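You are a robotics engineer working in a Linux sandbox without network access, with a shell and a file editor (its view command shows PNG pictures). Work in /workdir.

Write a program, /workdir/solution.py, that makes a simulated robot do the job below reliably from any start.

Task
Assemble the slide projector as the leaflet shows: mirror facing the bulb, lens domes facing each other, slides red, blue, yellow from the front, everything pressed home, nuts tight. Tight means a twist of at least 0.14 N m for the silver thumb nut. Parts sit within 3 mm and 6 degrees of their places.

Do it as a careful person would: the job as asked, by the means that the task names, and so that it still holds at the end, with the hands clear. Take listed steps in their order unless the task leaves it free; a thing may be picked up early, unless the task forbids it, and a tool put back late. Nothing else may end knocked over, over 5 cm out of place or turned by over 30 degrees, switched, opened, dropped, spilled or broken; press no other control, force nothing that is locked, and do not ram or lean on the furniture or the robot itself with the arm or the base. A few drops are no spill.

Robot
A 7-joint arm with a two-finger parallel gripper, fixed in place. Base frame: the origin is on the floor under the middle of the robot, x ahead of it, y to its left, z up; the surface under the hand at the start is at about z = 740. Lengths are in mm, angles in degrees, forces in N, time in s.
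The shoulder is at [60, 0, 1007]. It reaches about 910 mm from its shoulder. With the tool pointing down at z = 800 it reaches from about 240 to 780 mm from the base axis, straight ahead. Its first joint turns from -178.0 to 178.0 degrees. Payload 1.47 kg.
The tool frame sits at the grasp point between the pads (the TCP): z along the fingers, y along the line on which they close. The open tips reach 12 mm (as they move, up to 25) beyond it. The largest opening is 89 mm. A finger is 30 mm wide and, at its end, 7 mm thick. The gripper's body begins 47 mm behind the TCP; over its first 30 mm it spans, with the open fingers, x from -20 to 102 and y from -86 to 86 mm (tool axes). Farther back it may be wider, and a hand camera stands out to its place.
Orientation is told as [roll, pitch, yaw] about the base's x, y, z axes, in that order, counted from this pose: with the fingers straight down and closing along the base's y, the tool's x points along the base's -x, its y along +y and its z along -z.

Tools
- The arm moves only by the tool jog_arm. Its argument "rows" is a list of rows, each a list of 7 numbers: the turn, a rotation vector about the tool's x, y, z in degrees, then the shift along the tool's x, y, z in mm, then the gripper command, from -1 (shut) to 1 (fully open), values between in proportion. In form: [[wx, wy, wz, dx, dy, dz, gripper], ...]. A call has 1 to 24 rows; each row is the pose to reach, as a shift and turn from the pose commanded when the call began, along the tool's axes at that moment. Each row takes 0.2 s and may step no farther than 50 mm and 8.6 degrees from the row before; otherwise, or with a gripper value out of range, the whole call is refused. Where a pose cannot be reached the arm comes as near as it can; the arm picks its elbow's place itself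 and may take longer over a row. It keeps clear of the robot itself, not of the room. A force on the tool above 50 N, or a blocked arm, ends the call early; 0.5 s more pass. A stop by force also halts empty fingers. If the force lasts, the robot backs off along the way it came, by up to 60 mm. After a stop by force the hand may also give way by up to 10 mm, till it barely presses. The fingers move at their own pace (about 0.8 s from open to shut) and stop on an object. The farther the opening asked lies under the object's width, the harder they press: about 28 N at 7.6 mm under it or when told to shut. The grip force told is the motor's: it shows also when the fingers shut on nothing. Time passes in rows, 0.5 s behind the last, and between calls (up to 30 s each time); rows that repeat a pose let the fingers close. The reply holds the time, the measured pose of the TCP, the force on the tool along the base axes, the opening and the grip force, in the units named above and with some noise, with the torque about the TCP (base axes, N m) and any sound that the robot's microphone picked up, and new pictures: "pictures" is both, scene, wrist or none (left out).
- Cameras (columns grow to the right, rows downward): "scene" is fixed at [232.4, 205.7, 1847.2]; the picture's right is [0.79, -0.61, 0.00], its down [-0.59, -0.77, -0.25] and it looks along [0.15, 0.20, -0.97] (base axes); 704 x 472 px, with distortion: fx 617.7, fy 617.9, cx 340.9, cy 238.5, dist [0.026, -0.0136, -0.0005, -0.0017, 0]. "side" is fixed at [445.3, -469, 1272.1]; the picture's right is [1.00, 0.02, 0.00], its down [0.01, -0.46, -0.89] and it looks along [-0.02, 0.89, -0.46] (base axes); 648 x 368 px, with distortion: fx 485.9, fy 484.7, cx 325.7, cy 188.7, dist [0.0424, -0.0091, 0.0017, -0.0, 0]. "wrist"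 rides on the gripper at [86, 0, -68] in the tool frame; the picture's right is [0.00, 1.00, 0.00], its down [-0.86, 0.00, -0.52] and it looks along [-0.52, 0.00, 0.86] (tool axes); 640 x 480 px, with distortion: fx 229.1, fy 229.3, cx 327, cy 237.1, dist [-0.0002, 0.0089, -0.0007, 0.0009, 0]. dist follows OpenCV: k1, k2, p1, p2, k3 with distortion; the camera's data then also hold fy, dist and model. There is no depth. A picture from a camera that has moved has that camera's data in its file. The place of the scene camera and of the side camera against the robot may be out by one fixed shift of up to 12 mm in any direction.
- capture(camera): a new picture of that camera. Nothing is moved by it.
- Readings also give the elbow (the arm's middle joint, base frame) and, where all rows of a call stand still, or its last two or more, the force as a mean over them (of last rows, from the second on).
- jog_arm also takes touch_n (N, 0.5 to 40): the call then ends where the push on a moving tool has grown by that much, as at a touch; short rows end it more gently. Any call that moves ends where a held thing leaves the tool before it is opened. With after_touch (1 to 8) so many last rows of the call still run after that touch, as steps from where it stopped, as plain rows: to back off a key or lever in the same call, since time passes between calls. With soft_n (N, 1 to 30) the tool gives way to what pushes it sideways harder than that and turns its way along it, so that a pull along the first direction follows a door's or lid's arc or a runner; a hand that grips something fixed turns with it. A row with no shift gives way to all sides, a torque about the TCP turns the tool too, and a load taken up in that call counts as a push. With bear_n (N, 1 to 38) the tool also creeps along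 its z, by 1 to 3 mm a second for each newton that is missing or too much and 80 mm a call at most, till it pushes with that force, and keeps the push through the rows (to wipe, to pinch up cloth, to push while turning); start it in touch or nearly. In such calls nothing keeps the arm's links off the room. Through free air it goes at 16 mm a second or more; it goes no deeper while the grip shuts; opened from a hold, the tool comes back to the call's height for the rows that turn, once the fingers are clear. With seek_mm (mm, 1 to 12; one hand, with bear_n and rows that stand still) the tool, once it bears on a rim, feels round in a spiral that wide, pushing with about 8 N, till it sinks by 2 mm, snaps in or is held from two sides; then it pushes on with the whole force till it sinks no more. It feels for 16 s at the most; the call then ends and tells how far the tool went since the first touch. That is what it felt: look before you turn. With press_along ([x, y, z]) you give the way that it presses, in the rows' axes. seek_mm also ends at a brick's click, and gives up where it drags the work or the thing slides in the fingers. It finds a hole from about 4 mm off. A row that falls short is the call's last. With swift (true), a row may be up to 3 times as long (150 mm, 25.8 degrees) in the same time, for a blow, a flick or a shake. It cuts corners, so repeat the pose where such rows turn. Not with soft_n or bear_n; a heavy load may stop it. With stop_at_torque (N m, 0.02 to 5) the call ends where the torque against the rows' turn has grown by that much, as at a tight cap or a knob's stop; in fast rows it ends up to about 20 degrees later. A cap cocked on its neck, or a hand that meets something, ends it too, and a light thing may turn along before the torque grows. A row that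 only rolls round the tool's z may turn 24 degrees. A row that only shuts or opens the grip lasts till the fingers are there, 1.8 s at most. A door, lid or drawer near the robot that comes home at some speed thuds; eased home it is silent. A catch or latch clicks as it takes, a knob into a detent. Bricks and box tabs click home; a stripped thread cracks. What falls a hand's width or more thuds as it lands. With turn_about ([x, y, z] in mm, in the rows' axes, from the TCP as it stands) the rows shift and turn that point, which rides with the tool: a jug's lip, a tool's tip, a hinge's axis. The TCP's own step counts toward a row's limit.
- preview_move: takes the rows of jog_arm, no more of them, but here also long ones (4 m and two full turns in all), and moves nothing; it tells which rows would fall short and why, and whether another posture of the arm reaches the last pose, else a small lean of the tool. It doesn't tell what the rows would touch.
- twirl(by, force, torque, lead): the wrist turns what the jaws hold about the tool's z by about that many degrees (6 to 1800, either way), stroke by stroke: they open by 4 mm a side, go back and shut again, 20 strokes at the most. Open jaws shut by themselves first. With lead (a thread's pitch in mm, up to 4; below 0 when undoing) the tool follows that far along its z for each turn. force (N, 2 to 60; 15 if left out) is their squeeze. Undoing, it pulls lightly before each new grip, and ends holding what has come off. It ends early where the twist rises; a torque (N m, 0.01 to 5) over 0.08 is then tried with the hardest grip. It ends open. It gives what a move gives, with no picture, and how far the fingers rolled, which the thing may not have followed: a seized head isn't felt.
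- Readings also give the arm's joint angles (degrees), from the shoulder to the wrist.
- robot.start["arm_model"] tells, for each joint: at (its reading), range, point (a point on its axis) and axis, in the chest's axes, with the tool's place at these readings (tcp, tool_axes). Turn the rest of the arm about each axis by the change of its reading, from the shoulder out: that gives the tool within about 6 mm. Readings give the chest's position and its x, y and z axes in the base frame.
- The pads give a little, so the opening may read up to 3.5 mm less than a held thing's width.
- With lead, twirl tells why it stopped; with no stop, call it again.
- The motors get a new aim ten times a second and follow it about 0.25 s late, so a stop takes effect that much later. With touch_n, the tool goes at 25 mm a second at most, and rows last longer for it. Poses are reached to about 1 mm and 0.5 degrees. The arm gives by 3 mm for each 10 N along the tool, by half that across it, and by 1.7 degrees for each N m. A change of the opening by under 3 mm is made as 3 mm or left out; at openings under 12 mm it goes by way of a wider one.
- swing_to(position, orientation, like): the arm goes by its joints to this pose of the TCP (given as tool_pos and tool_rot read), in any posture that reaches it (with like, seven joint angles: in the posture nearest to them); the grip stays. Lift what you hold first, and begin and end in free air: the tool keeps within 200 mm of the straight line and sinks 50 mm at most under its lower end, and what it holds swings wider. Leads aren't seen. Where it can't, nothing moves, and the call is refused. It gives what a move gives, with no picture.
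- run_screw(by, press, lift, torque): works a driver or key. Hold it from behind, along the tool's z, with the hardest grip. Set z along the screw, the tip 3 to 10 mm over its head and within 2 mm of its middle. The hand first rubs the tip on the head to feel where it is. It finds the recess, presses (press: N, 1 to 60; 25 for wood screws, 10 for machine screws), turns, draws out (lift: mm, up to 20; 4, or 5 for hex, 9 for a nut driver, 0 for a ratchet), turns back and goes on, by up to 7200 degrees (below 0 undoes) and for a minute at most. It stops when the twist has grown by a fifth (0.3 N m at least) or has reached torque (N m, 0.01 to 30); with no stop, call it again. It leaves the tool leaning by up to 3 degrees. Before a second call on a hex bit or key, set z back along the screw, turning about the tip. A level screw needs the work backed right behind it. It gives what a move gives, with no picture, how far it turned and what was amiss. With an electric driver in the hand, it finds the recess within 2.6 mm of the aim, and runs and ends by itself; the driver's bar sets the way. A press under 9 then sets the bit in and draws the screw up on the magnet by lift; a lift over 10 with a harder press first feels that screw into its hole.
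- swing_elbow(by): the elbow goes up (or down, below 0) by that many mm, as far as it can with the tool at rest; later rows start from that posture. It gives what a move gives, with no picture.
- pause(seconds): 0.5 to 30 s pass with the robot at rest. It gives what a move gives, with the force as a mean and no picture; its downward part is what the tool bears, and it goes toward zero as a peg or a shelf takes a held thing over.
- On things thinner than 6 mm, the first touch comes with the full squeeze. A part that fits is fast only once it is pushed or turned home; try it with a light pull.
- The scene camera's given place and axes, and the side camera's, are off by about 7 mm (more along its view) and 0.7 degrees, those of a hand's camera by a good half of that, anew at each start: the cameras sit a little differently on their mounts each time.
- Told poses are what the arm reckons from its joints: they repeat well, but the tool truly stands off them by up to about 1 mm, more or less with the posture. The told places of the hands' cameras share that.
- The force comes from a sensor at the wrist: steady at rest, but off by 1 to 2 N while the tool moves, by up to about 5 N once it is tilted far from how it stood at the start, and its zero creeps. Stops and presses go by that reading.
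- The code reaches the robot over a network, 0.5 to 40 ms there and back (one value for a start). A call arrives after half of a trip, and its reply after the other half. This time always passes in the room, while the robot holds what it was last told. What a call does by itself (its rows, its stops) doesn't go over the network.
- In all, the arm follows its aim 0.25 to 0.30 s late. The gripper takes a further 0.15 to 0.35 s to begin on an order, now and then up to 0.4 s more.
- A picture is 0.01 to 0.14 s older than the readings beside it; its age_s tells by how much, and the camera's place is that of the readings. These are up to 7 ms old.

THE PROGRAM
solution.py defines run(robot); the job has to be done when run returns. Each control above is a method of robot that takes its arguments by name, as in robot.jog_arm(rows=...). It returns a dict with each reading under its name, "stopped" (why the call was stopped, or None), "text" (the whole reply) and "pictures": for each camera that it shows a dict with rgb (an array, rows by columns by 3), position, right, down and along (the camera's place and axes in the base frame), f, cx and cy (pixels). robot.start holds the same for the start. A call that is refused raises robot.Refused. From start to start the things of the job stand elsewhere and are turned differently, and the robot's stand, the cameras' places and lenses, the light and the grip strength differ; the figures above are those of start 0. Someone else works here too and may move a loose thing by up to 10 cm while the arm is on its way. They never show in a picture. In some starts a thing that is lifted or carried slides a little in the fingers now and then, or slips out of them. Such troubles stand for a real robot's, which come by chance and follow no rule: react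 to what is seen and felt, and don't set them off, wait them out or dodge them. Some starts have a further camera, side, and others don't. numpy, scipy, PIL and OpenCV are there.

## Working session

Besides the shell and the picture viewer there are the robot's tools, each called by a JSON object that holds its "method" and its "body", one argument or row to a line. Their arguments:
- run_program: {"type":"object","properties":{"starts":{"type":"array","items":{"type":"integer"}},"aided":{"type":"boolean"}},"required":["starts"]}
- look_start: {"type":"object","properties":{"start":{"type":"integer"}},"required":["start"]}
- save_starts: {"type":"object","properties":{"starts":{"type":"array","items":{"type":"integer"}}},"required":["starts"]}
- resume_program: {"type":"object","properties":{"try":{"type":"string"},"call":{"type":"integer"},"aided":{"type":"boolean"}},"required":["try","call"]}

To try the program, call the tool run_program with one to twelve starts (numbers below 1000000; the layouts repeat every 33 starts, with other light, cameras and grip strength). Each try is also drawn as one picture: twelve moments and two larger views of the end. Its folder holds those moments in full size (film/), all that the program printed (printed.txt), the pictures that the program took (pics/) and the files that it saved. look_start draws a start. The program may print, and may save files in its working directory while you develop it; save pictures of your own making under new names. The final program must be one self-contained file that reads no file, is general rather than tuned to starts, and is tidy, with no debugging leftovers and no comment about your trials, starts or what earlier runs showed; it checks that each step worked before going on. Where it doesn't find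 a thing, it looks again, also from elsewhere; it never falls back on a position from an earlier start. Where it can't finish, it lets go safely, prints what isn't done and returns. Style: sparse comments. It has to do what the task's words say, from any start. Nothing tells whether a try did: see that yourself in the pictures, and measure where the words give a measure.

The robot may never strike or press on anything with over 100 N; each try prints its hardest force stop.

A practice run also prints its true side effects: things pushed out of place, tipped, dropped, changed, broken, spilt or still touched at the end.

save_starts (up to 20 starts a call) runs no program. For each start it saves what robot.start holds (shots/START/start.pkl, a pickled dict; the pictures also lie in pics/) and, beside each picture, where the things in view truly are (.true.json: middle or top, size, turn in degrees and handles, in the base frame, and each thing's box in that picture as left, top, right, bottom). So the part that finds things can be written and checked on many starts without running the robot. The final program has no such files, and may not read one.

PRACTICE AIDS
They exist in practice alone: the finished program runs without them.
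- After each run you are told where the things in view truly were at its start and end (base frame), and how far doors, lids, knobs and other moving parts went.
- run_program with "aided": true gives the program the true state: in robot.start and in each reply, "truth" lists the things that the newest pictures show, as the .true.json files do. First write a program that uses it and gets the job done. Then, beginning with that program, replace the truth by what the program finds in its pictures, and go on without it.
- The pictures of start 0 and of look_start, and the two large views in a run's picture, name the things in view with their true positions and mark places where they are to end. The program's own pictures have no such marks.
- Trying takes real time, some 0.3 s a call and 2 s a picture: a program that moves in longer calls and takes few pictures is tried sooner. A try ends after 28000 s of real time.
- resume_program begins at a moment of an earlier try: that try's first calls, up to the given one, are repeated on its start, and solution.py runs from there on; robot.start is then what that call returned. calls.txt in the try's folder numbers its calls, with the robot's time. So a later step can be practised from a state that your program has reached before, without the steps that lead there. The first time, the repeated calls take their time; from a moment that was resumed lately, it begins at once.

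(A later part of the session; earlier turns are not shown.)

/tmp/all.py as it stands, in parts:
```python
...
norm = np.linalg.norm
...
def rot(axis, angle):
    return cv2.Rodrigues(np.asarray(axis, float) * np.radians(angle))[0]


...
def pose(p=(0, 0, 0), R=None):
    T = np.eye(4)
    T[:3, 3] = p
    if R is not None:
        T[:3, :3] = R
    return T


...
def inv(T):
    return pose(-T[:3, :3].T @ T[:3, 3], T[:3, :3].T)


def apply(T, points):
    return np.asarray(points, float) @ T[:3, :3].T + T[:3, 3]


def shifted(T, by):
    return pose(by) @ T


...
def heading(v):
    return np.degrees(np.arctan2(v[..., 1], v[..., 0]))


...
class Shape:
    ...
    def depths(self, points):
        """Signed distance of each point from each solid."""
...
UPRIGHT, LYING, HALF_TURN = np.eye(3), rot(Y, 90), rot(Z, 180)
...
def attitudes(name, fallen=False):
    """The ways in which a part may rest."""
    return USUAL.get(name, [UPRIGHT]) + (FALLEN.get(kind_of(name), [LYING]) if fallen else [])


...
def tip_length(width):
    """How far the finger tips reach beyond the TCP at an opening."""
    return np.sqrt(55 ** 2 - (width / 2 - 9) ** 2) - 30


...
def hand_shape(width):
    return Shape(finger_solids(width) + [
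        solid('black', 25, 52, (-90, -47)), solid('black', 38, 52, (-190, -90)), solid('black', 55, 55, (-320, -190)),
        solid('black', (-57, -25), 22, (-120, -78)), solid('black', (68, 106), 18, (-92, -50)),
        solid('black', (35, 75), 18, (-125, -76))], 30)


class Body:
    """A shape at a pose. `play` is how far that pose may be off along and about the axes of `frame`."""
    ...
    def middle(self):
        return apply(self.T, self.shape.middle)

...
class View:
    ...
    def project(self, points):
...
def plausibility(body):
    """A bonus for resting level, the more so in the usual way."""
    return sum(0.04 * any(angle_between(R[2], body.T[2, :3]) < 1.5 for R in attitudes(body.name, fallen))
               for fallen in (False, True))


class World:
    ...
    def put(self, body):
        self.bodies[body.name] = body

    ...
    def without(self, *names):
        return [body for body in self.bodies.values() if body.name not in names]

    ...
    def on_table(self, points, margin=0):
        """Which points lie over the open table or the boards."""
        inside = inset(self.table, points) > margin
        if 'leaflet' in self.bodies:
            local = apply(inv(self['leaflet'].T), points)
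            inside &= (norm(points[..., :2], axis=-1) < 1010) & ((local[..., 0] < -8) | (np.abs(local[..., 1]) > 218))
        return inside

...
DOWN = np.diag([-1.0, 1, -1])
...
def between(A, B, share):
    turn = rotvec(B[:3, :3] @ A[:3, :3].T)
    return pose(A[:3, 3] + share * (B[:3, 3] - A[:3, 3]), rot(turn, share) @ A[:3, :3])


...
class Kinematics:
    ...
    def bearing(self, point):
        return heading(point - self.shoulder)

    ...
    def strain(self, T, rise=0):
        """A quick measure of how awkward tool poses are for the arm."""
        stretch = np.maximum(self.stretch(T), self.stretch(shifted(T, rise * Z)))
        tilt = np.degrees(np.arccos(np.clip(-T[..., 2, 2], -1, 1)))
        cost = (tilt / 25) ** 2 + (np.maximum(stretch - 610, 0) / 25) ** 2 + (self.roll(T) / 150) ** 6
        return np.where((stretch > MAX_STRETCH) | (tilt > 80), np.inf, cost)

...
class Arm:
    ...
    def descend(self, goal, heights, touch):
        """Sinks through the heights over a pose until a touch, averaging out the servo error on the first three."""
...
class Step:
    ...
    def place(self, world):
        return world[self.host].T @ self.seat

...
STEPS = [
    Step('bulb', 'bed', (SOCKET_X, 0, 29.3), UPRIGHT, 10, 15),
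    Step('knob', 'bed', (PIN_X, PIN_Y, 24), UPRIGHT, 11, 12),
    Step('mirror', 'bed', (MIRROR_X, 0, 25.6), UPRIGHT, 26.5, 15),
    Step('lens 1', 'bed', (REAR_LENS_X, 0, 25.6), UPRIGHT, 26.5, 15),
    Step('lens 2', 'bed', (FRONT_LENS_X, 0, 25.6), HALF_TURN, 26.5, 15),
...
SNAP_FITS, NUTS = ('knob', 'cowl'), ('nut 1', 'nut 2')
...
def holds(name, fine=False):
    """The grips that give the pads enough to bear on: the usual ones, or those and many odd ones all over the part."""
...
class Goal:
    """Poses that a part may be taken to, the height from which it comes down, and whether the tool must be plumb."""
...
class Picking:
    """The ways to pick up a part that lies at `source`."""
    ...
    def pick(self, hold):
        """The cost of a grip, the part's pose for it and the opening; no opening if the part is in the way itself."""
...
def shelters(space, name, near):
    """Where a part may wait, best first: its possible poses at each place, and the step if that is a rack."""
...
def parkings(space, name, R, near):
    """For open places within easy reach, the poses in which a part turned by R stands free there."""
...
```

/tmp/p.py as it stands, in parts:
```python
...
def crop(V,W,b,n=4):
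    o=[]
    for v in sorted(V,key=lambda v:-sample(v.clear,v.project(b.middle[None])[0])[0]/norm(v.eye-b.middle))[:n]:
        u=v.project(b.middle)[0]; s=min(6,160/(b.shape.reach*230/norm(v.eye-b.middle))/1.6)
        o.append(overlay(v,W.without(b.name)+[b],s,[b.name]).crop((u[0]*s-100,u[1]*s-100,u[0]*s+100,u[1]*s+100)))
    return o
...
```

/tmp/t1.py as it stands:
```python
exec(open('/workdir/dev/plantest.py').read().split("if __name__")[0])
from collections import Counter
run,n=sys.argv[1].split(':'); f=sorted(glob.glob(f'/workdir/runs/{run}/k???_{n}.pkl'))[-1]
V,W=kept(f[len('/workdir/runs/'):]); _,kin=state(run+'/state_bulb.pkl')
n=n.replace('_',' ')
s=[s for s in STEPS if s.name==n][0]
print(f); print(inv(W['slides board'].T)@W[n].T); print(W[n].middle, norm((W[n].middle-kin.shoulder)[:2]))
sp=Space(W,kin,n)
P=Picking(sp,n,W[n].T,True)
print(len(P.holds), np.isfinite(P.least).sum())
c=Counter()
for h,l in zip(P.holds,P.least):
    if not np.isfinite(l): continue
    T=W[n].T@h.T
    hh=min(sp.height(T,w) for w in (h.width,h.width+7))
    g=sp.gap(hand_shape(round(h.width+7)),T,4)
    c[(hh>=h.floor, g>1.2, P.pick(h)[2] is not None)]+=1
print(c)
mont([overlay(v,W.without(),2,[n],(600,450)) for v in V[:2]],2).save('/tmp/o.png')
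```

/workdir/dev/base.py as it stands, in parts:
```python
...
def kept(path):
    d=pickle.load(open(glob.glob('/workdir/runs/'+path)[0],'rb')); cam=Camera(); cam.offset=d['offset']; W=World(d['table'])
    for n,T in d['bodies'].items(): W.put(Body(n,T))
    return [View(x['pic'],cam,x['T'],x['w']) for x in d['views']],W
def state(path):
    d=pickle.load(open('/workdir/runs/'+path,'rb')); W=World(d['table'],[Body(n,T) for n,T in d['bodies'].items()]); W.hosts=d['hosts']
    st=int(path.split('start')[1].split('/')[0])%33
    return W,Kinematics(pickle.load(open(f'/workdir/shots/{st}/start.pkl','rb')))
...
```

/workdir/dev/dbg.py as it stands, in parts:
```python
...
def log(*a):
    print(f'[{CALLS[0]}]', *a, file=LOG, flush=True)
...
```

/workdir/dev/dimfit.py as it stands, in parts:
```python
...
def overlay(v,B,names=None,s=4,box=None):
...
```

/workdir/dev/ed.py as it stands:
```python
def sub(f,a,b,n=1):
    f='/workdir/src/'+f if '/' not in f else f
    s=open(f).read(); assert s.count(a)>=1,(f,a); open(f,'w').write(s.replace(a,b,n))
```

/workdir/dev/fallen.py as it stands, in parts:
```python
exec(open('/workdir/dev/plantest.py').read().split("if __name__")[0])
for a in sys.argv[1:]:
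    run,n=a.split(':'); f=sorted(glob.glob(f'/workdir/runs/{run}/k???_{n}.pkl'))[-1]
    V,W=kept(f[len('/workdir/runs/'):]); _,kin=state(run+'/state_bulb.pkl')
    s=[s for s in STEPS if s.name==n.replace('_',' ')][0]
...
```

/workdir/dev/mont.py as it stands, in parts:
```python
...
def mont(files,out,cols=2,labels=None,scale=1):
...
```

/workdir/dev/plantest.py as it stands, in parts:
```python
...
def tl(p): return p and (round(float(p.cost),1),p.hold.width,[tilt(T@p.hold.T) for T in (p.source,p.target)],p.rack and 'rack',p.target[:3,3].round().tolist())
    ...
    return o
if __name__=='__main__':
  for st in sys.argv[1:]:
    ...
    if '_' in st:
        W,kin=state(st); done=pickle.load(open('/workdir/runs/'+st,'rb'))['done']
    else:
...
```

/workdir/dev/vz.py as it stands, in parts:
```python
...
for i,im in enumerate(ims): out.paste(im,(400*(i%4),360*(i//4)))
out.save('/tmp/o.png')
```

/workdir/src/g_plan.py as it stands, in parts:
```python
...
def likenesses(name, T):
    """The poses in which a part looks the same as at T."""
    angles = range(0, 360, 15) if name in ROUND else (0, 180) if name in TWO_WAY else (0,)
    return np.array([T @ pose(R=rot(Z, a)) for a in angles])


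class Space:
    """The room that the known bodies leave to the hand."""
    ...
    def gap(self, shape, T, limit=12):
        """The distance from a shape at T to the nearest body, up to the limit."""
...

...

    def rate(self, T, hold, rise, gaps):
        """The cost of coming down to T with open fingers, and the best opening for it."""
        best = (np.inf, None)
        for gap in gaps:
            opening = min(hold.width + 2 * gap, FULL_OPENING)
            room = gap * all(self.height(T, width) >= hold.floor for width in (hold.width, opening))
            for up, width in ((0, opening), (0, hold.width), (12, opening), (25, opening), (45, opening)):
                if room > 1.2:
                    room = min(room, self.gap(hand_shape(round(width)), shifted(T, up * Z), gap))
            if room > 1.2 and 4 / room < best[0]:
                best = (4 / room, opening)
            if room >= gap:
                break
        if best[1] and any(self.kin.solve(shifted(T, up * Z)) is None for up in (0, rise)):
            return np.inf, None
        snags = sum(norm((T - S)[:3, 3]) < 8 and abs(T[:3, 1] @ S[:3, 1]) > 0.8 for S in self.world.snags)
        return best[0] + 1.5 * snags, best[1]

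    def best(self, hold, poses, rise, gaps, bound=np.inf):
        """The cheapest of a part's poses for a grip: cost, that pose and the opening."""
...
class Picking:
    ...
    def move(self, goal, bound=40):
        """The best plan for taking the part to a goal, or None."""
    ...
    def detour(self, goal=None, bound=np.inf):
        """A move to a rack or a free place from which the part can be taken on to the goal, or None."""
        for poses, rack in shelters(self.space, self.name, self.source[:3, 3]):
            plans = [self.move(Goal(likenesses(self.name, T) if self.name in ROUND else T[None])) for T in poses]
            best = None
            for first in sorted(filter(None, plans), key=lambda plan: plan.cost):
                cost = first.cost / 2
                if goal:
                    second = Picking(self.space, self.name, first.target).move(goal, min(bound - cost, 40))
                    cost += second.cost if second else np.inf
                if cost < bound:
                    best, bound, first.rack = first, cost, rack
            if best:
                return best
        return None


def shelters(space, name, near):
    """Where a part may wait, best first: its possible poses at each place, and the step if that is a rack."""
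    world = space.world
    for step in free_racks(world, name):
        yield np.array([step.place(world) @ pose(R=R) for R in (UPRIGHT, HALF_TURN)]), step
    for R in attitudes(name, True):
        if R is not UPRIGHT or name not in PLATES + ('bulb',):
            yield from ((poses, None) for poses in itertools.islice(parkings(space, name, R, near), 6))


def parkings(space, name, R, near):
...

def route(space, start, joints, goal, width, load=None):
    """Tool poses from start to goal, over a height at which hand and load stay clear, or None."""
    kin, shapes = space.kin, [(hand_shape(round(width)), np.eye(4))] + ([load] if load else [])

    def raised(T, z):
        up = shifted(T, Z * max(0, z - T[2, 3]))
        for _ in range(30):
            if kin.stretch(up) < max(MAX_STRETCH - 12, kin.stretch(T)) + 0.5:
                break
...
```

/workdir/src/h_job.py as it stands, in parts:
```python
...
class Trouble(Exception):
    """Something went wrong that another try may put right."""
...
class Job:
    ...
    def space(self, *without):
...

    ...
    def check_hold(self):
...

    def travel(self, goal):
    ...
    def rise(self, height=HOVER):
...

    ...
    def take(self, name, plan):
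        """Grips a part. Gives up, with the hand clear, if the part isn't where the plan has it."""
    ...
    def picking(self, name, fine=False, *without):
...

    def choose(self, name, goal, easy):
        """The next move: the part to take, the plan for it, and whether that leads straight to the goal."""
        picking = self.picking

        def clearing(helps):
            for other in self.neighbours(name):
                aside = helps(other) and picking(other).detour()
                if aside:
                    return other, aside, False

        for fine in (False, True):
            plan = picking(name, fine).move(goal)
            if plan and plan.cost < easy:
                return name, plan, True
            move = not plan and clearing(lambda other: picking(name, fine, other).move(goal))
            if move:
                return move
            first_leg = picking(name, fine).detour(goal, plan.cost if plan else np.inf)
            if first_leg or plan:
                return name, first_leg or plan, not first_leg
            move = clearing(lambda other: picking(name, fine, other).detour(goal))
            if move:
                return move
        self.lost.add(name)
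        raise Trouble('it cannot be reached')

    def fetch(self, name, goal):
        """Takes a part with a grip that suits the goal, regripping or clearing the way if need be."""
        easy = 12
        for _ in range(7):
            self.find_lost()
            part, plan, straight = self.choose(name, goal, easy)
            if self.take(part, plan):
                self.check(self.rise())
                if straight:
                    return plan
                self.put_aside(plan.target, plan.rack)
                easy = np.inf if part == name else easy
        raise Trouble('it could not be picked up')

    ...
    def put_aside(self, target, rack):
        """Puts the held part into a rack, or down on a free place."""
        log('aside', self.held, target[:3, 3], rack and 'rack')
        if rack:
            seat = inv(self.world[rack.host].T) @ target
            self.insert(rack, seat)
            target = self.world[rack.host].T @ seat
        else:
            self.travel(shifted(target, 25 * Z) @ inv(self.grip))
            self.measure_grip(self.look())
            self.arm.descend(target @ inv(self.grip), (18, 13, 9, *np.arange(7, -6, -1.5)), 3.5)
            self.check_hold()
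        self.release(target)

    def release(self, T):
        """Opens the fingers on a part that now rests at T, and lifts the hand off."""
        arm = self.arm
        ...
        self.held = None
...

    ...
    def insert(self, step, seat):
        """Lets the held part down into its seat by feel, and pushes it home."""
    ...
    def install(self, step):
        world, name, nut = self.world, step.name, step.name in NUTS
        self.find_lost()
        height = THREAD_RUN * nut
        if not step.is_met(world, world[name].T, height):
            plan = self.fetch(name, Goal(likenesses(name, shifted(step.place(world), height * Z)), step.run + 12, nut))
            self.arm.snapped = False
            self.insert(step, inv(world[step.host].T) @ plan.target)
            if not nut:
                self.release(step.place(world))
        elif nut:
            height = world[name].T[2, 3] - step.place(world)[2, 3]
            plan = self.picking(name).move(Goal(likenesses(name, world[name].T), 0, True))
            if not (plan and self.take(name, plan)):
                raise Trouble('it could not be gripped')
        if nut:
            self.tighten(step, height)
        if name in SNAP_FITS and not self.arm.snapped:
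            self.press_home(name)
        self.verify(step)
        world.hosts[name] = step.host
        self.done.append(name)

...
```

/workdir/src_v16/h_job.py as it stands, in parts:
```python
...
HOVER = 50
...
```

```bash
cd /workdir && cat src/d_sight.py
```

```text
def fit(bodies, views, scene, reaches=(4, 3, 2, 1.5), calibrate=False):
    """Moves the bodies (and the camera's offset) until their edges lie on those in the pictures."""
    camera, first_view = views[0].camera, 6 + 6 * len(bodies)
    mount = (8, 8, 8, 1, 1, 1) if calibrate else (1e-3,) * 6
    slack = (0.25, 0.25, 0.25, 0.05, 0.05, 0.05) if len(views) > 1 else (1e-3,) * 6
    stiffness = np.concatenate([mount, *[b.play for b in bodies], *[slack] * len(views)]) ** -2.0
    scene = [b for b in scene if b.name not in [a.name for a in bodies]] + bodies
    for round_, reach in enumerate(reaches):
        if round_ % 2 == 0:
            outlines = [(i, k, Outline(body, view, scene))
                        for i, body in enumerate(bodies) for k, view in enumerate(views)]
        state = [untwist(camera.offset) * calibrate, *[b.change for b in bodies],
                 *[untwist(v.slack) * (len(views) > 1) for v in views]]
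        found = []
        for i, k, outline in outlines:
            if len(outline.points) > 3:
                normal, miss, weight = outline.measure(reach)
                columns = np.r_[0:6, 6 + 6 * i:12 + 6 * i, first_view + 6 * k:first_view + 6 * k + 6]
                found.append((columns, outline.slopes(normal), miss, weight))
        step = np.zeros(len(stiffness))
        for scale in (0.6, 0.35, 0.25):
            H, g = np.diag(stiffness), -stiffness * np.concatenate(state)
            for columns, J, miss, weight in found:
                weighted = J.T * weight / (1 + ((miss - J @ step[columns]) / (scale * reach)) ** 2) ** 2
                H[np.ix_(columns, columns)] += weighted @ J
                g[columns] += weighted @ miss
            step = np.linalg.solve(H, g)
        camera.offset = camera.offset @ twist(step[:6] * calibrate)
        for body, change in zip(bodies, step[6:].reshape(-1, 6)):
            body.nudge(change)
        for view, change in zip(views, step[first_view:].reshape(-1, 6)):
            view.slack = view.slack @ twist(change)


def agreement(body, views, scene):
    """The share of a body's edges that the pictures bear out."""
    hits = total = 0
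    for view in views:
        outline = Outline(body, view, scene)
        if len(outline.points) > 3:
            _, miss, weight = outline.measure(2.5)
            due = np.clip(norm(outline.change, axis=1) / 15, 0.2, 1) / norm(body.middle - view.eye)
            hits, total = hits + due @ (weight * np.exp(-(miss / 0.9) ** 2)), total + due.sum()
    return hits / (total + 0.06)


def best_fit(guesses, views, scene, lead=0.1):
    """Fits rival guesses by their edges alone and returns the best; the first has a lead."""
    for body in guesses:
        fit([body], views, scene, (6, 4, 3, 2, 1.5, 1.5))
        body.match = agreement(body, views, scene)
    return max(guesses, key=lambda body: body.match + lead * (body is guesses[0]))


def blur(image, sigma):
    small = cv2.resize(np.float32(image), None, fx=1 / 8, fy=1 / 8, interpolation=cv2.INTER_AREA)
    return cv2.resize(cv2.GaussianBlur(small, (0, 0), sigma / 8), image.shape[1::-1])


def table_points(view):
    """Points of the green table top that show in a view."""
    log = np.log(cv2.blur(view.rgb, (7, 7)) + 12.0)
    green = (log[..., 1] - 0.6 * log[..., 0] - 0.4 * log[..., 2]) * view.clear
    mask = np.uint8(green > np.quantile(green, 0.9) - 0.06)
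    _, labels, stats, _ = cv2.connectedComponentsWithStats(cv2.erode(mask, np.ones((9, 9), np.uint8)))
    large = (stats[labels, cv2.CC_STAT_AREA] > 0.2 * stats[1:, cv2.CC_STAT_AREA].max(initial=0)) & (labels > 0)
    points = view.on_plane(np.argwhere(large[::6, ::6])[:, ::-1] * 6, TABLE_Z)
    return points[norm(points[:, :2], axis=1) < 1150]


class Evidence:
    """For each pixel, how much better a material explains it than the known bodies do."""

    def __init__(self, view, known, table):
        self.view, self.maps = view, {}
        h, w = view.rgb.shape[:2]
        uv = np.mgrid[:h:2, :w:2][::-1].reshape(2, -1).T + 0.5
        ground = view.on_plane(uv, TABLE_Z)
        share, due, _ = view.trace(ground, known)
        self.depth = cv2.resize(np.float32(share * view.project(ground)[1]).reshape(h // 2, w // 2), (w, h))
        due[(due == MATERIAL['table']) & (inset(table, ground) < -3)] = -1
        self.due = due.reshape(h // 2, w // 2).repeat(2, 0).repeat(2, 1)
        rgb = cv2.GaussianBlur(np.float32(view.rgb), (0, 0), 0.7)
        self.lab = to_lab(rgb / self.light(rgb))
        self.usable = view.clear * cv2.erode(np.uint8((self.due >= 0) & (self.due != MATERIAL['paper'])), None, iterations=2)
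        self.base = np.zeros((h, w), np.float32)
        for m in np.unique(due[due >= 0]):
            here = self.due == m
            self.base[here] = self.misfit(m, self.lab[here]) * (1 if m <= MATERIAL['wood'] else 0.4)

    def light(self, rgb):
        """The light on the table and the boards, smoothed over the picture."""
        ratio = np.log((rgb + 3) / (COLOURS[self.due] + 3))
        usable = (self.due >= 0) & (self.due <= MATERIAL['wood']) & (self.view.clear > 0)
        if usable.sum() < 2000:
            return self.view.camera.light
        samples = ratio[usable][::16]
        tint = samples - samples.mean(1, keepdims=True)
        keys, index, counts = np.unique(np.round(tint[:, ::2] / 0.06), axis=0, return_inverse=True, return_counts=True)
        field = usual = np.median(samples[index == (counts * (norm(keys, axis=1) < 3.5)).argmax()], 0)
        for tolerance in (0.04, 0.035):
            off = cv2.blur(ratio - field, (5, 5))
            agree = usable & (off.std(2) < tolerance) & (np.abs(off.mean(2)) < 0.6)
            field = (blur(ratio * agree[..., None], 36) + 0.01 * usual) / (blur(agree, 36) + 0.01)[..., None]
        self.view.camera.light = np.exp(usual)
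        return np.exp(field)

    @staticmethod
    def misfit(material, lab):
        colour, dark, bright = list(MATERIALS.values())[material]
        curve = to_lab(np.geomspace(dark, bright, 12)[:, None] * colour)
        a, b = (np.interp(lab[..., 0], curve[:, 0], curve[:, k]) for k in (1, 2))
        beyond = lab[..., 0] - np.clip(lab[..., 0], curve[0, 0], curve[-1, 0])
        tolerance = 2.5 + 0.13 * np.hypot(a, b)
        error = ((lab[..., 1] - a) ** 2 + (lab[..., 2] - b) ** 2) / tolerance ** 2 + (beyond / 3) ** 2
        return np.float32(np.minimum(2 * np.log1p(error / 3), 5))

    def sight(self, points):
        """Where points show in the picture, and how much that counts; nothing if a known body hides them."""
        uv, depth = self.view.project(points)
        return uv, sample(self.usable, uv) * (sample(self.depth, uv) > depth - 12) * np.minimum(300 / depth, 2) ** 2

    def __getitem__(self, material):
        if material not in self.maps:
            self.maps[material] = np.clip(self.base - self.misfit(material, self.lab), -2, 3) * self.usable
        return self.maps[material]


def inset(polygon, points):
    """How far points lie inside a convex, counter-clockwise polygon."""
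    inward = unit(np.roll(polygon, -1, 0) - polygon)[:, ::-1] * (-1, 1)
    return (points[..., :2] @ inward.T - (polygon * inward).sum(1)).min(-1)


def colour_scores(shape, R, places, evidence, count=60, by_area=False):
    """How well a shape, turned by R, matches the colours at each of the places, and ends where they end."""
    points, normals, materials = shape.patches
    chosen = np.flatnonzero((by_area | (normals @ R[2] > -0.3)) & (materials != MATERIAL['glass']))[:count]
    points, normals, materials = places[:, None] + points[chosen] @ R.T, normals[chosen] @ R.T, materials[chosen]
    halo, outward = footprint(shape, R, 0 if by_area else count // 2)
    # Pale flanks take on the colour of the ground, so they tell little against a pose.
    floor = np.where(np.isin(materials, (MATERIAL['cream'], MATERIAL['steel'])) & (normals[:, 2] < 0.6), -0.3, -2)
    total = weight = spill = rim = 0
    for seen in evidence:
        to_eye = unit(seen.view.eye - places - R @ shape.middle)
        uv, counts = seen.sight(points)
        facing = np.maximum(to_eye @ normals.T, 0) * counts
        weight = weight + facing.sum(1)
        for m in np.unique(materials):
            these = materials == m
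            total = total + (np.maximum(sample(seen[m], uv[:, these]), floor[these]) * facing[:, these]).sum(1)
        if not by_area:
            uv, counts = seen.sight(places[:, None] + halo)
            facing = (to_eye @ outward.T > -0.05) * counts
            rim = rim + facing.sum(1)
            spill = spill + (np.maximum(sample(seen[shape.main], uv), 0) * facing).sum(1)
    return total if by_area else total / (weight + 0.15 * len(chosen)) - spill / (rim + 0.1 * len(halo))


def footprint(shape, R, count):
    """Points on the ground just around a shape, and the outward directions there."""
    corners = shape.corners @ R.T
    hull = cv2.convexHull(np.float32(corners[:, :2]))[:, 0]
    sides = np.roll(hull, -1, 0) - hull
    ends = np.cumsum(norm(sides, axis=1))
    along = (np.arange(count) + 0.5) / count * ends[-1]
    i = np.searchsorted(ends, along)
    outward = unit(sides[i])[:, ::-1] * (1, -1)
    points = hull[i] + sides[i] - unit(sides[i]) * (ends[i] - along)[:, None] + (3 + 0.04 * shape.reach) * outward
    return np.c_[points, np.full(count, corners[:, 2].min())], np.c_[outward, np.zeros(count)]


def rivals(body):
    """A body and, if its ends differ, the same body turned end for end."""
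    T, kind = body.T, kind_of(body.name)
    if kind in ('barrel', 'bulb') and abs(T[2, 2]) < 0.7:
        turns = [rot(unit(Z - T[:3, 2] * T[2, 2]), 180)]
    else:
        turns = [rot(T[:3, 2], 180)] * (kind == 'house')
    return [Body(body.name, turned(T, R, body.middle), body.play) for R in [UPRIGHT] + turns]


def jitters(body, by=4):
    """A body, and further starts around it for a fit that may stick at a wrong edge."""
    axes = rot(Z, heading(body.T[:3, np.abs(body.T[2, :3]).argmin()]))
    return [Body(body.name, shifted(body.T, by * axes @ way), body.play, body.frame) for way in (0 * X, X, -X, Y, -Y)]


def nearest_twin(body, last):
    """Of the poses in which a plate looks much as it does, the one least turned from its last."""
    flips = (UPRIGHT, HALF_TURN) if body.name in TWO_WAY or abs(body.T[2, 0]) < 0.7 else (UPRIGHT,)
    twins = [body.T @ turned(np.eye(4), flip @ rot(X, angle), body.shape.middle * Z)
             for flip in flips for angle in range(0, 360, 90 if body.name in SLIDES else 180)]
    return Body(body.name, min(twins, key=lambda T: norm(untwist(inv(last) @ T)[3:])))


def plausibility(body):
    """A bonus for resting level, the more so in the usual way."""
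    return sum(0.04 * any(angle_between(R[2], body.T[2, :3]) < 1.5 for R in attitudes(body.name, fallen))
               for fallen in (False, True))


class World:
    """Where the things are as far as they have been seen, what they sit on, and where grips have failed."""

    def __init__(self, table, bodies=()):
        self.table, self.bodies = table, {body.name: body for body in bodies}
        self.hosts, self.snags = {}, []

    def __getitem__(self, name):
        return self.bodies[name]

    def put(self, body):
        self.bodies[body.name] = body

    def carry(self, body):
        """Updates a body, and with it everything that sits on it."""
        change = body.T @ inv(self[body.name].T)
        for name, host in self.hosts.items():
            if host == body.name:
                self.carry(Body(name, change @ self[name].T))
        self.put(body)

    def without(self, *names):
        return [body for body in self.bodies.values() if body.name not in names]

    @property
    def boards(self):
        return [self[name] for name in BOARDS if name in self.bodies]

    @property
    def slabs(self):
        return [self[name] for name in BOARDS + ('bed',) if name in self.bodies]

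    def ground(self, points, margin=0):
        """The height of the table, board or bed under each point."""
        height = np.full(points.shape[:-1], float(TABLE_Z))
        for slab in self.slabs:
            over = np.abs(apply(inv(slab.T), points)) < slab.shape.half[0] + margin
            height[over[..., :2].all(-1)] = TABLE_Z + 2 * slab.shape.half[0, 2]
        return height

    def on_table(self, points, margin=0):
        """Which points lie over the open table or the boards."""
        inside = inset(self.table, points) > margin
        if 'leaflet' in self.bodies:
            local = apply(inv(self['leaflet'].T), points)
            inside &= (norm(points[..., :2], axis=-1) < 1010) & ((local[..., 0] < -8) | (np.abs(local[..., 1]) > 218))
        return inside

    def resting(self, name, R, place, level=None):
        """The pose of a part turned by R and let down with its middle over the place."""
        shape = shape_of(name)
        T = pose(np.r_[place[:2], 0] - R @ shape.middle, R)
        points = apply(T, shape.skin)
        return shifted(T, Z * ((level or self.ground(points)) - points[:, 2]).max())

    def settlings(self, name, T):
        """The ways in which a part near T may lie: level, or tipped over the edge of a board or the bed."""
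        shape, R = shape_of(name), T[:3, :3]
        middle = apply(T, shape.middle)
        levels = {float(self.ground(middle, margin)) for margin in (-6, 6)}
        bodies = [Body(name, self.resting(name, R, middle, level)) for level in levels]
        for slab, k in itertools.product(self.slabs, (0, 1)):
            local = apply(inv(slab.T), middle)
            beyond = np.abs(local[:2]) - slab.shape.half[0, :2]
            if -6 < beyond[k] < shape.reach and beyond[1 - k] < 10:
                hinge = np.cross(Z, slab.T[:3, k] * np.sign(local[k]))
                steepest = np.degrees(np.arctan(2 * slab.shape.half[0, 2] / shape.size.max())) * 2
                bodies += [Body(name, self.resting(name, rot(hinge, a) @ R, middle), LOOSE)
                           for a in (steepest / 2, steepest)]
        return bodies

    def tumbles(self, name, evidence, middle):
        """The poses around a point, in any attitude, that explain most of the colours there."""
        shape, rng = shape_of(name), np.random.default_rng(0)

        def placed(R, around, spacing):
            places = around + spacing * LATTICE
            places[:, 2] = np.maximum(places[:, 2], self.ground(places) - ((shape.corners - shape.middle) @ R[2]).min() - 5)
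            scores = colour_scores(shape, R, places - R @ shape.middle, evidence, 200, True)
            return scores.max(), R, places[scores.argmax()]

        found = [placed(R, middle, shape.reach / 4) for R in Rotation.random(400, random_state=rng).as_matrix()]
        for count, angle in ((24, 12), (16, 8), (10, 5), (6, 2.5)):
            found = sorted(found, key=lambda f: -f[0])[:count]
            for i, _ in itertools.product(range(count), range(10)):
                _, R, place = found[i]
                variant = placed(rot(rng.normal(size=3), angle) @ R, place, shape.reach * angle / 80)
                found[i] = max(found[i], variant, key=lambda f: f[0])
        return [Body(name, pose(place - R @ shape.middle, R), LOOSE) for _, R, place in found]

    def candidates(self, name, evidence, ways, around=0, radius=930, count=4):
        """The poses on the table at which the colours match a thing best."""
        shape = shape_of(name)
        step = float(np.clip(np.sort(shape.size)[1] / 4, 4, 20))
        ticks = [np.arange(low, high, step) for low, high in zip(self.table.min(0), self.table.max(0))]
        grid = np.stack(np.meshgrid(*ticks, [0.0]), -1)[:, :, 0]
        grid[..., 2] = TABLE_Z if name in FIXTURES else self.ground(grid)
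        inside = self.on_table(grid) & (norm((grid - around)[..., :2], axis=2) < radius)
        if not inside.any():
            return []
        points, _, materials = shape.patches
        core, found = points.mean(0), []
        for attitude in ways:
            lift = Z * (core @ attitude[2] - (shape.skin @ attitude[2]).min())
            sights, hint = [seen.sight(grid + lift) for seen in evidence], 0
            for m in np.flatnonzero(np.bincount(materials) > 0.12 * len(materials)):
                matches = sum(np.maximum(sample(seen[m], uv), 0) * counts for seen, (uv, counts) in zip(evidence, sights))
                offset = norm(((points[materials == m] - core) @ attitude.T)[:, :2], axis=1).mean()
                matches = cv2.GaussianBlur(matches / (0.5 + sum(counts for _, counts in sights)), (0, 0), 0.7 * offset / step)
                hint = hint + matches[inside] / (matches[inside].max() + 0.05)
            places = grid[inside][np.argsort(-hint)[:int(np.clip(16 * (shape.reach / step) ** 2, 800, 3000))]] + lift
            spins = name not in ROUND or abs(attitude[2, 2]) < 0.9
            turn = min(15, np.degrees(1.5 * step / shape.reach))
            for yaw in np.arange(0, 360, turn) if spins else [0]:
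                R = rot(Z, yaw) @ attitude
                scores = colour_scores(shape, R, places - R @ core, evidence, 30)
                found += [(scores[i], R, places[i], turn * spins) for i in np.argsort(-scores)[:12 if spins else 200]]
        picked, best = [], []
        for _, R, place, turn in sorted(found, key=lambda f: -f[0]):
            if len(best) < 3 * count and all(norm(place - p) > 0.5 * shape.reach or norm(rotvec(R @ Q.T)) > 40
                                             for Q, p in picked):
                picked.append((R, place))
                for share in (0.7, 0.7, 0.35, 0.18):
                    nearby = place + share * step * LATTICE[1::3]
                    turns = [rot(Z, a) @ R for a in {-share * turn, 0, share * turn}]
                    scores = np.array([colour_scores(shape, Q, nearby - Q @ core, evidence, 200) for Q in turns])
                    i, k = np.unravel_index(scores.argmax(), scores.shape)
                    R, place = turns[i], nearby[k]
                best.append((scores[i, k], pose(place - R @ core, R)))
        distinct = []
        for _, T in sorted(best, key=lambda b: -b[0]):
            if all(norm(untwist(inv(T) @ other) / (step, step, step, 15, 15, 15)) > 1 for other in distinct):
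                distinct.append(T)
        return distinct[:count]

    def judge(self, bodies, evidence, reaches=(5, 3, 2, 1.5), bonus=lambda body: 0):
        """Fits rival guesses at one thing and returns the best, with its score."""
        views = [seen.view for seen in evidence]
        for body in bodies:
            showing = [view for view in views if view.shows(body)] or views
            scene = self.without(body.name)
            fit([body], showing, scene, reaches)
            colour = colour_scores(body.shape, body.T[:3, :3], body.T[None, :3, 3], evidence, 200)[0]
            body.match = agreement(body, showing, scene)
            body.score = body.match + 0.25 * np.clip(colour, -2, 1.5)
            body.scores = colour, body.match  # DEV
        return max(bodies, key=lambda body: body.score + bonus(body))

    def evidence(self, views, *names):
        return [Evidence(view, self.without(*names), self.table) for view in views]

    def search(self, name, evidence, guesses=(), fallen=False, **region):
        """The best match for a loose part, resting level unless the pictures say otherwise."""
        ways = attitudes(name, fallen)
        board, homes = HOMES.get(kind_of(name), (None, []))
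        bodies = [Body(name, self[board].T @ T, STILL) for T in homes] + list(guesses)
        for some in [[R] for R in ways] if fallen else [ways]:
            for T in self.candidates(name, evidence, some, count=2 + len(some), **region):
                bodies += self.settlings(name, T)
        if not bodies:
            return None
        widest = max(5, shape_of(name).reach / 6)
        best = self.judge(bodies, evidence, (widest, widest * 0.6, 4, 3, 2, 1.5), plausibility)
        up = max((R[2] for R in ways), key=lambda up: up @ best.T[2, :3])
        level = self.settlings(name, turned(best.T, aligning(best.T[:3, :3] @ up, Z), best.middle))
        best = self.judge(jitters(best) + [Body(name, best.T, LOOSE)] + level, evidence, bonus=plausibility)
        return self.judge(rivals(best), evidence)

    def find_leaflet(self, evidence):
        """Finds the leaflet by its bottom edge; it faces the robot."""
        poses = [T if T[:2, 0] @ T[:2, 3] > 0 else T @ pose(30 * X, HALF_TURN)
                 for T in self.candidates('hem', evidence, [UPRIGHT], radius=np.inf)]
        return self.judge([Body('leaflet', T) for T in poses], evidence, (8, 6, 4, 3))

    def find_bed(self, evidence, **region):
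        poses = self.candidates('bed', evidence, [UPRIGHT], count=5, **region)
        guesses = [Body('bed', T @ pose(R=R)) for T in poses for R in (UPRIGHT, HALF_TURN)]
        return self.judge(guesses, evidence, (10, 6, 4, 3, 2, 1.5))

    def find_boards(self, views):
        """Finds both boards, and tells them apart by what stands in their racks."""
        for name in BOARDS:
            evidence = self.evidence(views, name)
            guesses = [Body(name, T @ pose(R=rot(Z, a)), shape=SHAPES['board'])
                       for T in self.candidates('board', evidence, [UPRIGHT]) for a in (0, 90)]
            self.put(self.judge(guesses, evidence, (12, 8, 5, 3, 2, 1.5)))
        evidence, wobble = self.evidence(views), np.mgrid[-8:9:4, -8:9:8, :1].reshape(3, -1).T

        def stock(board, T):
            return sum(max(colour_scores(shape_of(name), T[:3, :3], apply(T, rack + wobble), evidence).max()
                           for name in names) for names, racks in RACKS[board] for rack in np.array(racks))

        turns = [[board.T @ pose(R=rot(Z, a)) for a in (0, 90, 180, 270)] for board in self.boards]
        scores = np.array([[[stock(name, T) for T in poses] for name in BOARDS] for poses in turns])
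        order = max(((0, 1), (1, 0)), key=lambda o: scores[(0, 1), o].max(1).sum())
        for i, k in enumerate(order):
            self.put(Body(BOARDS[k], turns[i][scores[i, k].argmax()]))
        fit(self.boards, views, self.without(), (12, 8, 5, 3))
        corners = [apply(board.T, 1.1 * board.shape.corners)[:, :2] for board in self.boards]
        self.table = cv2.convexHull(np.float32(np.concatenate([self.table] + corners)))[:, 0]

    def find_racked(self, evidence):
        """Shares out the racks among the plates, slides and strap that stand in them."""
        for board in self.boards:
            for names, racks in RACKS[board.name]:
                poses = [board.T @ pose(rack) for rack in racks]
                scores = np.array([[colour_scores(shape_of(name), T[:3, :3], T[None, :3, 3], evidence, 200)[0]
                                    for T in poses] for name in names])
                order = max(itertools.permutations(range(len(names))), key=lambda o: scores[range(len(o)), o].sum())
                for name, k in zip(names, order):
                    self.put(Body(name, poses[k], RACKED))
```

```bash
cd /workdir && python3 - <<'EOF'
import sys; sys.path.insert(0,'dev')
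from ed import sub
sub('src/g_plan.py','''def route(space, start''','''def shove(space, body, length=30):
    """The tool poses between which the shut fingers push a part into more open room, or None."""
    world, hand, skin = space.world, hand_shape(0), apply(body.T, body.shape.skin[::3])

    def merit(angle):
        rooms = [space.gap(body.shape, shifted(body.T, far * rot(Z, angle) @ X), 15) for far in (6, 12, 18, length)]
        return 3 * min(rooms + [2]) + rooms[-1]

    heights = np.arange(skin[:, 2].min() + 1, skin[:, 2].max() - 1, 2)
    for angle in sorted(range(0, 360, 15), key=merit, reverse=True)[:12]:
        way, outward = rot(Z, angle) @ X, rot(Z, space.kin.bearing(body.middle))
        if not world.on_table(body.middle + length * way, 30):
            continue
        for tilt, height, yaw in itertools.product((0, 25), heights, (90, -90, 0, 180)):
            R = outward @ rot(Y, -tilt) @ outward.T @ rot(Z, angle + yaw) @ DOWN
            T = pose(np.r_[body.middle[:2], height] - tip_length(0) * R[:, 2], R)
            while hand.depths(apply(inv(T), skin)).min() < 2.5:
                T = shifted(T, -2 * way)
            path = [shifted(T, by) for by in (HOVER * Z, 15 * Z, *np.outer(range(0, length + 1, 5), way))]
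            if (all(space.height(P, 0) > 0.5 and space.gap(hand, P) > 1.2 for P in path)
                    and space.kin.strain(T, HOVER) < 4 and space.kin.strain(path[-1], HOVER) < 4 and not space.snags(T)):
                return T, path[-1]
    return None


def route(space, start''')
sub('src/g_plan.py','''        snags = sum(norm((T - S)[:3, 3]) < 8 and abs(T[:3, 1] @ S[:3, 1]) > 0.8 for S in self.world.snags)
        return best[0] + 1.5 * snags, best[1]
''','''        return best[0] + 1.5 * self.snags(T), best[1]
''')
sub('src/g_plan.py','''    def rate(self, T, hold''','''    def snags(self, T):
        """How often the hand has failed at about this pose."""
        return sum(norm((T - S)[:3, 3]) < 8 and abs(T[:3, 1] @ S[:3, 1]) > 0.8 for S in self.world.snags)

    def rate(self, T, hold''')
sub('src/h_job.py','''            if move:
                return move
        self.lost.add(name)
        raise Trouble('it cannot be reached')
''','''            if move:
                return move
        return name, None, False

    def dislodge(self, name):
        """Pushes a part that the fingers can't get round to a more open place."""
        arm, stroke = self.arm, shove(self.space(name), self.world[name])
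        self.lost.add(name)
        if not stroke:
            raise Trouble('it cannot be reached')
        arm.opening = 0
        self.travel(shifted(stroke[0], HOVER * Z))
        if not arm.descend(stroke[0], (35, 22, 12, 9, 6, 4, 2, 0), 4):
            arm.move(stroke[1], step=3, touch_n=2.5)
        log('shove', (stroke[1] - stroke[0])[:3, 3], (stroke[1] - arm.T)[:3, 3], arm.force)
        self.world.snags.append(stroke[0])
        arm.move(between(arm.T, stroke[0], 0.1))
        self.rise()
''')
sub('src/h_job.py','''            if self.take(part, plan):
''','''            if not plan:
                self.dislodge(part)
            elif self.take(part, plan):
''')
sub('src/h_job.py','''"""The next move: the part to take, the plan for it, and''','''"""The next move: the part to take, the plan for it if any, and''')
sub('src/h_job.py','''            self.arm.snapped = False
            for attempt''','''            self.arm.snapped, self.world.snags = False, []
            for attempt''')
EOF
cat > dev/shovetest.py <<'EOF'
exec(open('/workdir/dev/plantest.py').read().split("if __name__")[0])
ims=[]
for a in sys.argv[1:]:
    run,n=a.split(':'); f=sorted(glob.glob(f'/workdir/runs/{run}/k???_{n}.pkl'))[-1]
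    V,W=kept(f[len('/workdir/runs/'):]); _,kin=state(run+'/state_bulb.pkl'); n=n.replace('_',' ')
    t=time.time(); s=shove(Space(W,kin,n),W[n])
    print(a,s and ((s[1]-s[0])[:3,3],s[0][2,3]-tip_length(0),tilt(s[0])),round(time.time()-t),flush=True)
    v=V[0]; im=np.array(overlay(v,W.without(),2,[n]))
    if s:
        for T,c in zip(s,((0,255,0),(255,0,0))):
            q=v.project(apply(T,[(x,y,tip_length(0)) for x,y in ((-15,-7),(15,-7),(15,7),(-15,7))]))[0]*2
            cv2.polylines(im,[np.int32(q)],True,c,1)
    c=v.project(W[n].middle[None])[0][0]*2
    ims.append(Image.fromarray(im).crop((int(c[0]-200),int(c[1]-170),int(c[0]+200),int(c[1]+170))))
mont(ims,'/tmp/o.png',3)
EOF
python3 dev/shovetest.py 019_start46:strap 019_start37:strap 019_start38:carrier 019_start46:red_slide 019_start41:yellow_slide 019_start37:blue_slide
```

```text
019_start46:strap (array([-7.76, 28.98,  0.  ]), np.float64(759.5017343207928), 0) 1
019_start37:strap (array([25.98, 15.  ,  0.  ]), np.float64(762.4471962257447), 0) 1
019_start38:carrier (array([ 0., 30.,  0.]), np.float64(755.5133597685117), 0) 2
019_start46:red_slide None 42
019_start41:yellow_slide (array([28.98,  7.76,  0.  ]), np.float64(760.3078912108573), 0) 1
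019_start37:blue_slide (array([ 15.  , -25.98,   0.  ]), np.float64(777.1889431490339), 0) 1
```

View /tmp/o.png

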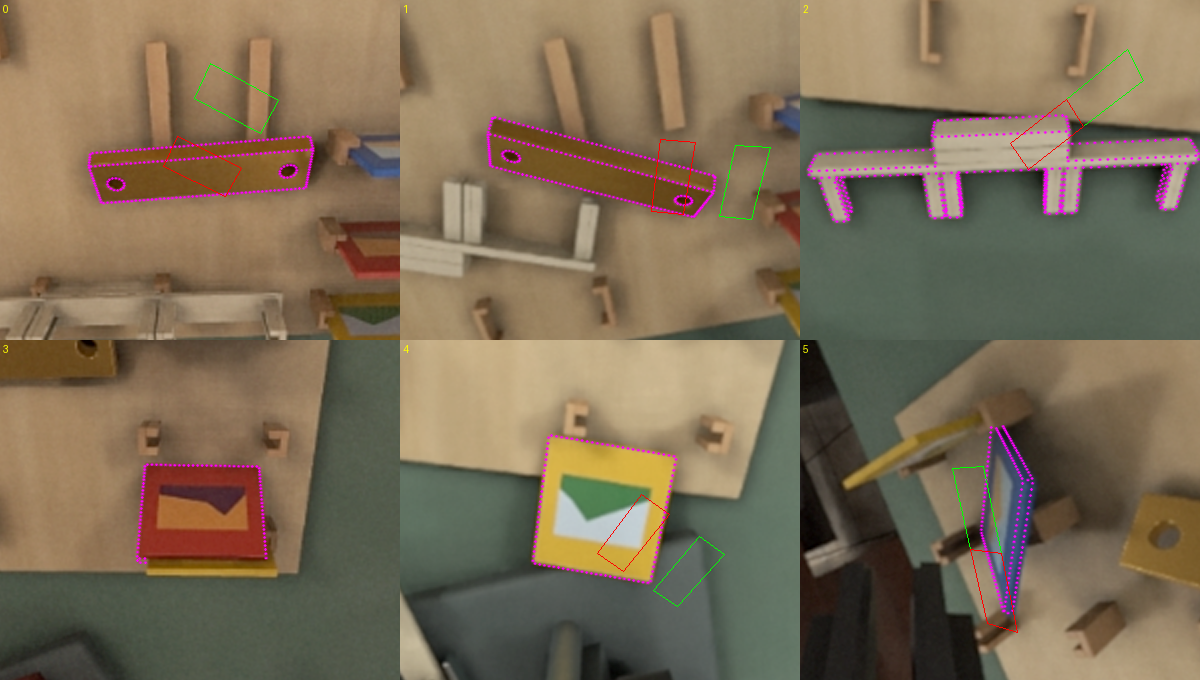

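```bash
cd /workdir && sed -i '$d' /tmp/t1.py && cat >> /tmp/t1.py <<'EOF'
ok=[h for h,l in zip(P.holds,P.least) if np.isfinite(l) and P.pick(h)[2]]
print(sorted({(h.width,tilt(h.T),tilt(W[n].T@h.T)) for h in ok})[:60])
for poses,rack in shelters(sp,n,W[n].middle):
    p=P.move(Goal(poses)); print(len(poses),rack and 'rack',poses[0][:3,3],poses[0][2,:3],tl(p))
for poses in itertools.islice(parkings(sp,n,W[n].T[:3,:3],W[n].middle),3):
    print('as is',tl(P.move(Goal(poses))))
EOF
python3 /tmp/t1.py 019_start38:carrier; python3 /tmp/t1.py 019_start46:red_slide
```

```text
/workdir/runs/019_start38/k106_carrier.pkl
[[   0.3     0.12   -0.95 -129.22]
 [   0.03   -0.99   -0.11   45.54]
 [  -0.95    0.     -0.31   18.68]
 [   0.      0.      0.      1.  ]]
[565.67 324.56 752.07] 601.1463954830061
1647 309
Counter({(np.False_, np.False_, False): 135, (np.False_, np.True_, False): 74, (np.True_, np.True_, True): 72, (np.True_, np.False_, False): 28})
[(73.6, 60, 48), (73.6, 62, 46), (73.6, 64, 44), (73.6, 75, 33), (73.6, 84, 23), (73.6, 87, 21), (73.6, 88, 20), (73.6, 90, 17), (73.6, 90, 18), (73.6, 91, 17), (73.6, 95, 13), (73.6, 97, 10), (73.6, 100, 8), (73.6, 102, 6), (73.6, 103, 5), (73.6, 104, 4), (73.6, 106, 1), (73.6, 107, 1), (73.6, 109, 1), (73.6, 111, 3), (73.6, 112, 4), (73.6, 112, 5), (73.6, 122, 14), (73.6, 125, 18), (73.6, 127, 20), (73.6, 129, 21), (73.6, 132, 24), (73.6, 133, 26), (73.6, 134, 26)]
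6 None [534.8 369.8 740. ] [0. 0. 1.] None
4 None [489.8 324.8 740. ] [0. 0. 1.] None
6 None [444.8 264.8 740. ] [0. 0. 1.] None
6 None [579.8 414.8 740. ] [0. 0. 1.] None
2 None [189.8 414.8 740. ] [0. 0. 1.] None
2 None [414.8 189.8 740. ] [0. 0. 1.] None
4 None [545.55 351.18 747.9 ] [-1.  0.  0.] (4.4, 73.6, [18, 0], None, [553.0, 359.0, 748.0])
4 None [500.55 306.18 747.9 ] [-1.  0.  0.] (4.4, 73.6, [18, 0], None, [508.0, 314.0, 748.0])
4 None [455.55 246.18 747.9 ] [-1.  0.  0.] (4.4, 73.6, [18, 0], None, [463.0, 254.0, 748.0])
4 None [590.55 396.18 747.9 ] [-1.  0.  0.] (4.4, 73.6, [18, 0], None, [598.0, 404.0, 748.0])
1 None [396.18 179.05 747.9 ] [-1.  0.  0.] (4.5, 73.6, [18, 0], None, [396.0, 179.0, 748.0])
1 None [770.55 -68.82 747.9 ] [-1.  0.  0.] (4.6, 73.6, [18, 0], None, [771.0, -69.0, 748.0])
as is (4.9, 73.6, [18, 18], None, [552.0, 358.0, 758.0])
as is (4.9, 73.6, [18, 18], None, [481.0, 343.0, 758.0])
as is (4.9, 73.6, [18, 18], None, [462.0, 253.0, 758.0])
/workdir/runs/019_start46/k106_red_slide.pkl
[[  0.86   0.01  -0.51 -75.11]
 [ -0.     1.     0.   -85.94]
 [  0.51  -0.     0.86  11.02]
 [  0.     0.     0.     1.  ]]
[464.49 176.28 772.53] 441.18605031541244
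4124 2315
Counter({(np.True_, np.False_, False): 1813, (np.False_, np.False_, False): 488, (np.True_, np.True_, True): 12, (np.True_, np.True_, False): 2})
[(49.8, 26, 4), (49.8, 32, 2), (49.8, 40, 10), (49.8, 55, 25)]
2 rack [480.41 153.2  748.91] [-0.  0.  1.] None
12 None [315.1  234.9  741.45] [-1.  0.  0.] None
12 None [615.1  -65.1  741.45] [-1.  0.  0.] None
12 None [660.1  -20.1  741.45] [-1.  0.  0.] None
8 None [375.1  249.9  741.45] [-1.  0.  0.] None
12 None [600.1  114.9  750.45] [-1.  0.  0.] None
12 None [120.1  609.9  750.45] [-1.  0.  0.] None
as is (8.8, 49.8, [2, 2], None, [319.0, 228.0, 741.0])
as is (8.8, 49.8, [2, 2], None, [652.0, -84.0, 741.0])
as is (8.8, 49.8, [2, 2], None, [382.0, 238.0, 741.0])
```

```bash
cd /workdir && python3 - <<'EOF'
import sys; sys.path.insert(0,'dev')
from ed import sub
sub('src/g_plan.py','''            if best:
                return best
        return None

''','''            if best:
                return best
        return None

    def escape(self):
        """Any move to an open place, even one on which the part will tip, or None."""
        ways = [R for R in attitudes(self.name, True) if R is not UPRIGHT] + [self.source[:3, :3]]
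        for R in ways:
            for poses in itertools.islice(parkings(self.space, self.name, R, self.source[:3, 3]), 4):
                plan = norm((poses[0] - self.source)[:3, 3]) > 60 and self.move(Goal(poses))
                if plan:
                    return plan
        return None

''')
sub('src/h_job.py','''        return name, None, False
''','''        return name, picking(name, True).escape(), False
''')
sub('src/h_job.py','''            self.check_hold()
        self.release(target)
''','''            self.check_hold()
            if not plausibility(Body(self.held, target)):
                self.lost.add(self.held)
        self.release(target)
''')
sub('src/h_job.py','''        picking = self.picking
''','''        picking = lru_cache(None)(self.picking)
''')
EOF
cat > dev/fallen.py <<'EOF'
exec(open('/workdir/dev/plantest.py').read().split("if __name__")[0])
for a in sys.argv[1:]:
    run,n=a.split(':'); f=sorted(glob.glob(f'/workdir/runs/{run}/k???_{n}.pkl'))[-1]
    V,W=kept(f[len('/workdir/runs/'):]); _,kin=state(run+'/state_bulb.pkl')
    s=[s for s in STEPS if s.name==n.replace('_',' ')][0]
    J=Job.__new__(Job); J.world,J.kin=W,kin; J.done=[x.name for x in STEPS[:STEPS.index(s)]]
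    g=Goal(likenesses(s.name,shifted(s.place(W),5.3*(s.name in NUTS)*Z)),s.run+12,s.name in NUTS); easy=12
    for k in range(5):
        t=time.time(); part,plan,straight=J.choose(s.name,g,easy)
        print(a,k,part,tl(plan),plan and plan.target[2,:3],straight,round(time.time()-t),flush=True)
        if straight or not plan: break
        W.put(Body(part,plan.target)); easy=np.inf
EOF
python3 dev/fallen.py 019_start38:carrier 019_start46:red_slide 019_start41:yellow_slide 019_start46:strap
```

```text
019_start38:carrier 0 carrier (4.4, 73.6, [18, 0], None, [508.0, 314.0, 748.0]) [-1.  0.  0.] False 50
019_start38:carrier 1 carrier (2.7, 73.6, [0, 0], None, [478.0, 269.0, 748.0]) [-1.  0.  0.] False 50
019_start38:carrier 2 carrier (2.7, 73.6, [0, 0], None, [523.0, 329.0, 748.0]) [-1.  0.  0.] False 45
019_start38:carrier 3 carrier (2.7, 73.6, [0, 0], None, [493.0, 284.0, 748.0]) [-1.  0.  0.] False 40
019_start38:carrier 4 carrier (3.6, 73.6, [0, 0], None, [408.0, 250.0, 748.0]) [-1.  0.  0.] False 37
019_start46:red_slide 0 red slide (8.8, 49.8, [2, 2], None, [319.0, 228.0, 741.0]) [ 0.5  -0.    0.86] False 34
019_start46:red_slide 1 red slide (4.7, 3, [33, 15], None, [338.0, 462.0, 777.0]) [ 0. -0.  1.] True 0
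019_start41:yellow_slide 0 yellow slide (8.1, 49.8, [14, 14], None, [318.0, 423.0, 743.0]) [ 0.97 -0.08  0.23] False 9
019_start41:yellow_slide 1 yellow slide (12.0, 49.8, [32, 45], 'rack', [543.0, 219.0, 749.0]) [-0. -0.  1.] False 0
019_start41:yellow_slide 2 yellow slide (2.4, 3, [0, 0], None, [543.0, 365.0, 777.0]) [-0.  0.  1.] True 0
019_start46:strap 0 strap None None False 7
```

```bash
cd /workdir && cat > /tmp/t2.py <<'EOF'
exec(open('/workdir/dev/plantest.py').read().split("if __name__")[0])
from collections import Counter
V,W=kept('019_start38/k106_carrier.pkl'); _,kin=state('019_start38/state_bulb.pkl'); n='carrier'
sp=Space(W,kin,n)
print(Counter((h.width,tilt(h.T)) for h in holds(n)))
poses=next(parkings(sp,n,LYING,W[n].middle))
for T in poses:
    P=Picking(sp,n,T)
    ok=[h for h,l in zip(P.holds,P.least) if np.isfinite(l) and P.pick(h)[2]]
    print(heading(T[:3,2]),sorted({(h.width,tilt(h.T),tilt(T@h.T)) for h in ok})[:60])
EOF
python3 /tmp/t2.py
```

```text
Counter({(9.9, 30): 92, (9.9, 15): 80, (9.9, 45): 66, (73.6, 15): 48, (73.6, 45): 44, (9.9, 60): 40, (73.6, 30): 36, (73.6, 60): 32, (73.6, 90): 20, (9.9, 90): 20, (9.9, 75): 20, (9.9, 0): 20, (73.6, 75): 12, (73.6, 0): 12})
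119.99999999999999 [(73.6, 75, 15), (73.6, 90, 0)]
150.0 [(73.6, 75, 15), (73.6, 90, 0)]
-59.99999999999999 [(73.6, 45, 45), (73.6, 60, 30), (73.6, 75, 15), (73.6, 90, 0)]
-30.00000000000003 [(73.6, 45, 45), (73.6, 60, 30), (73.6, 75, 15), (73.6, 90, 0)]
```

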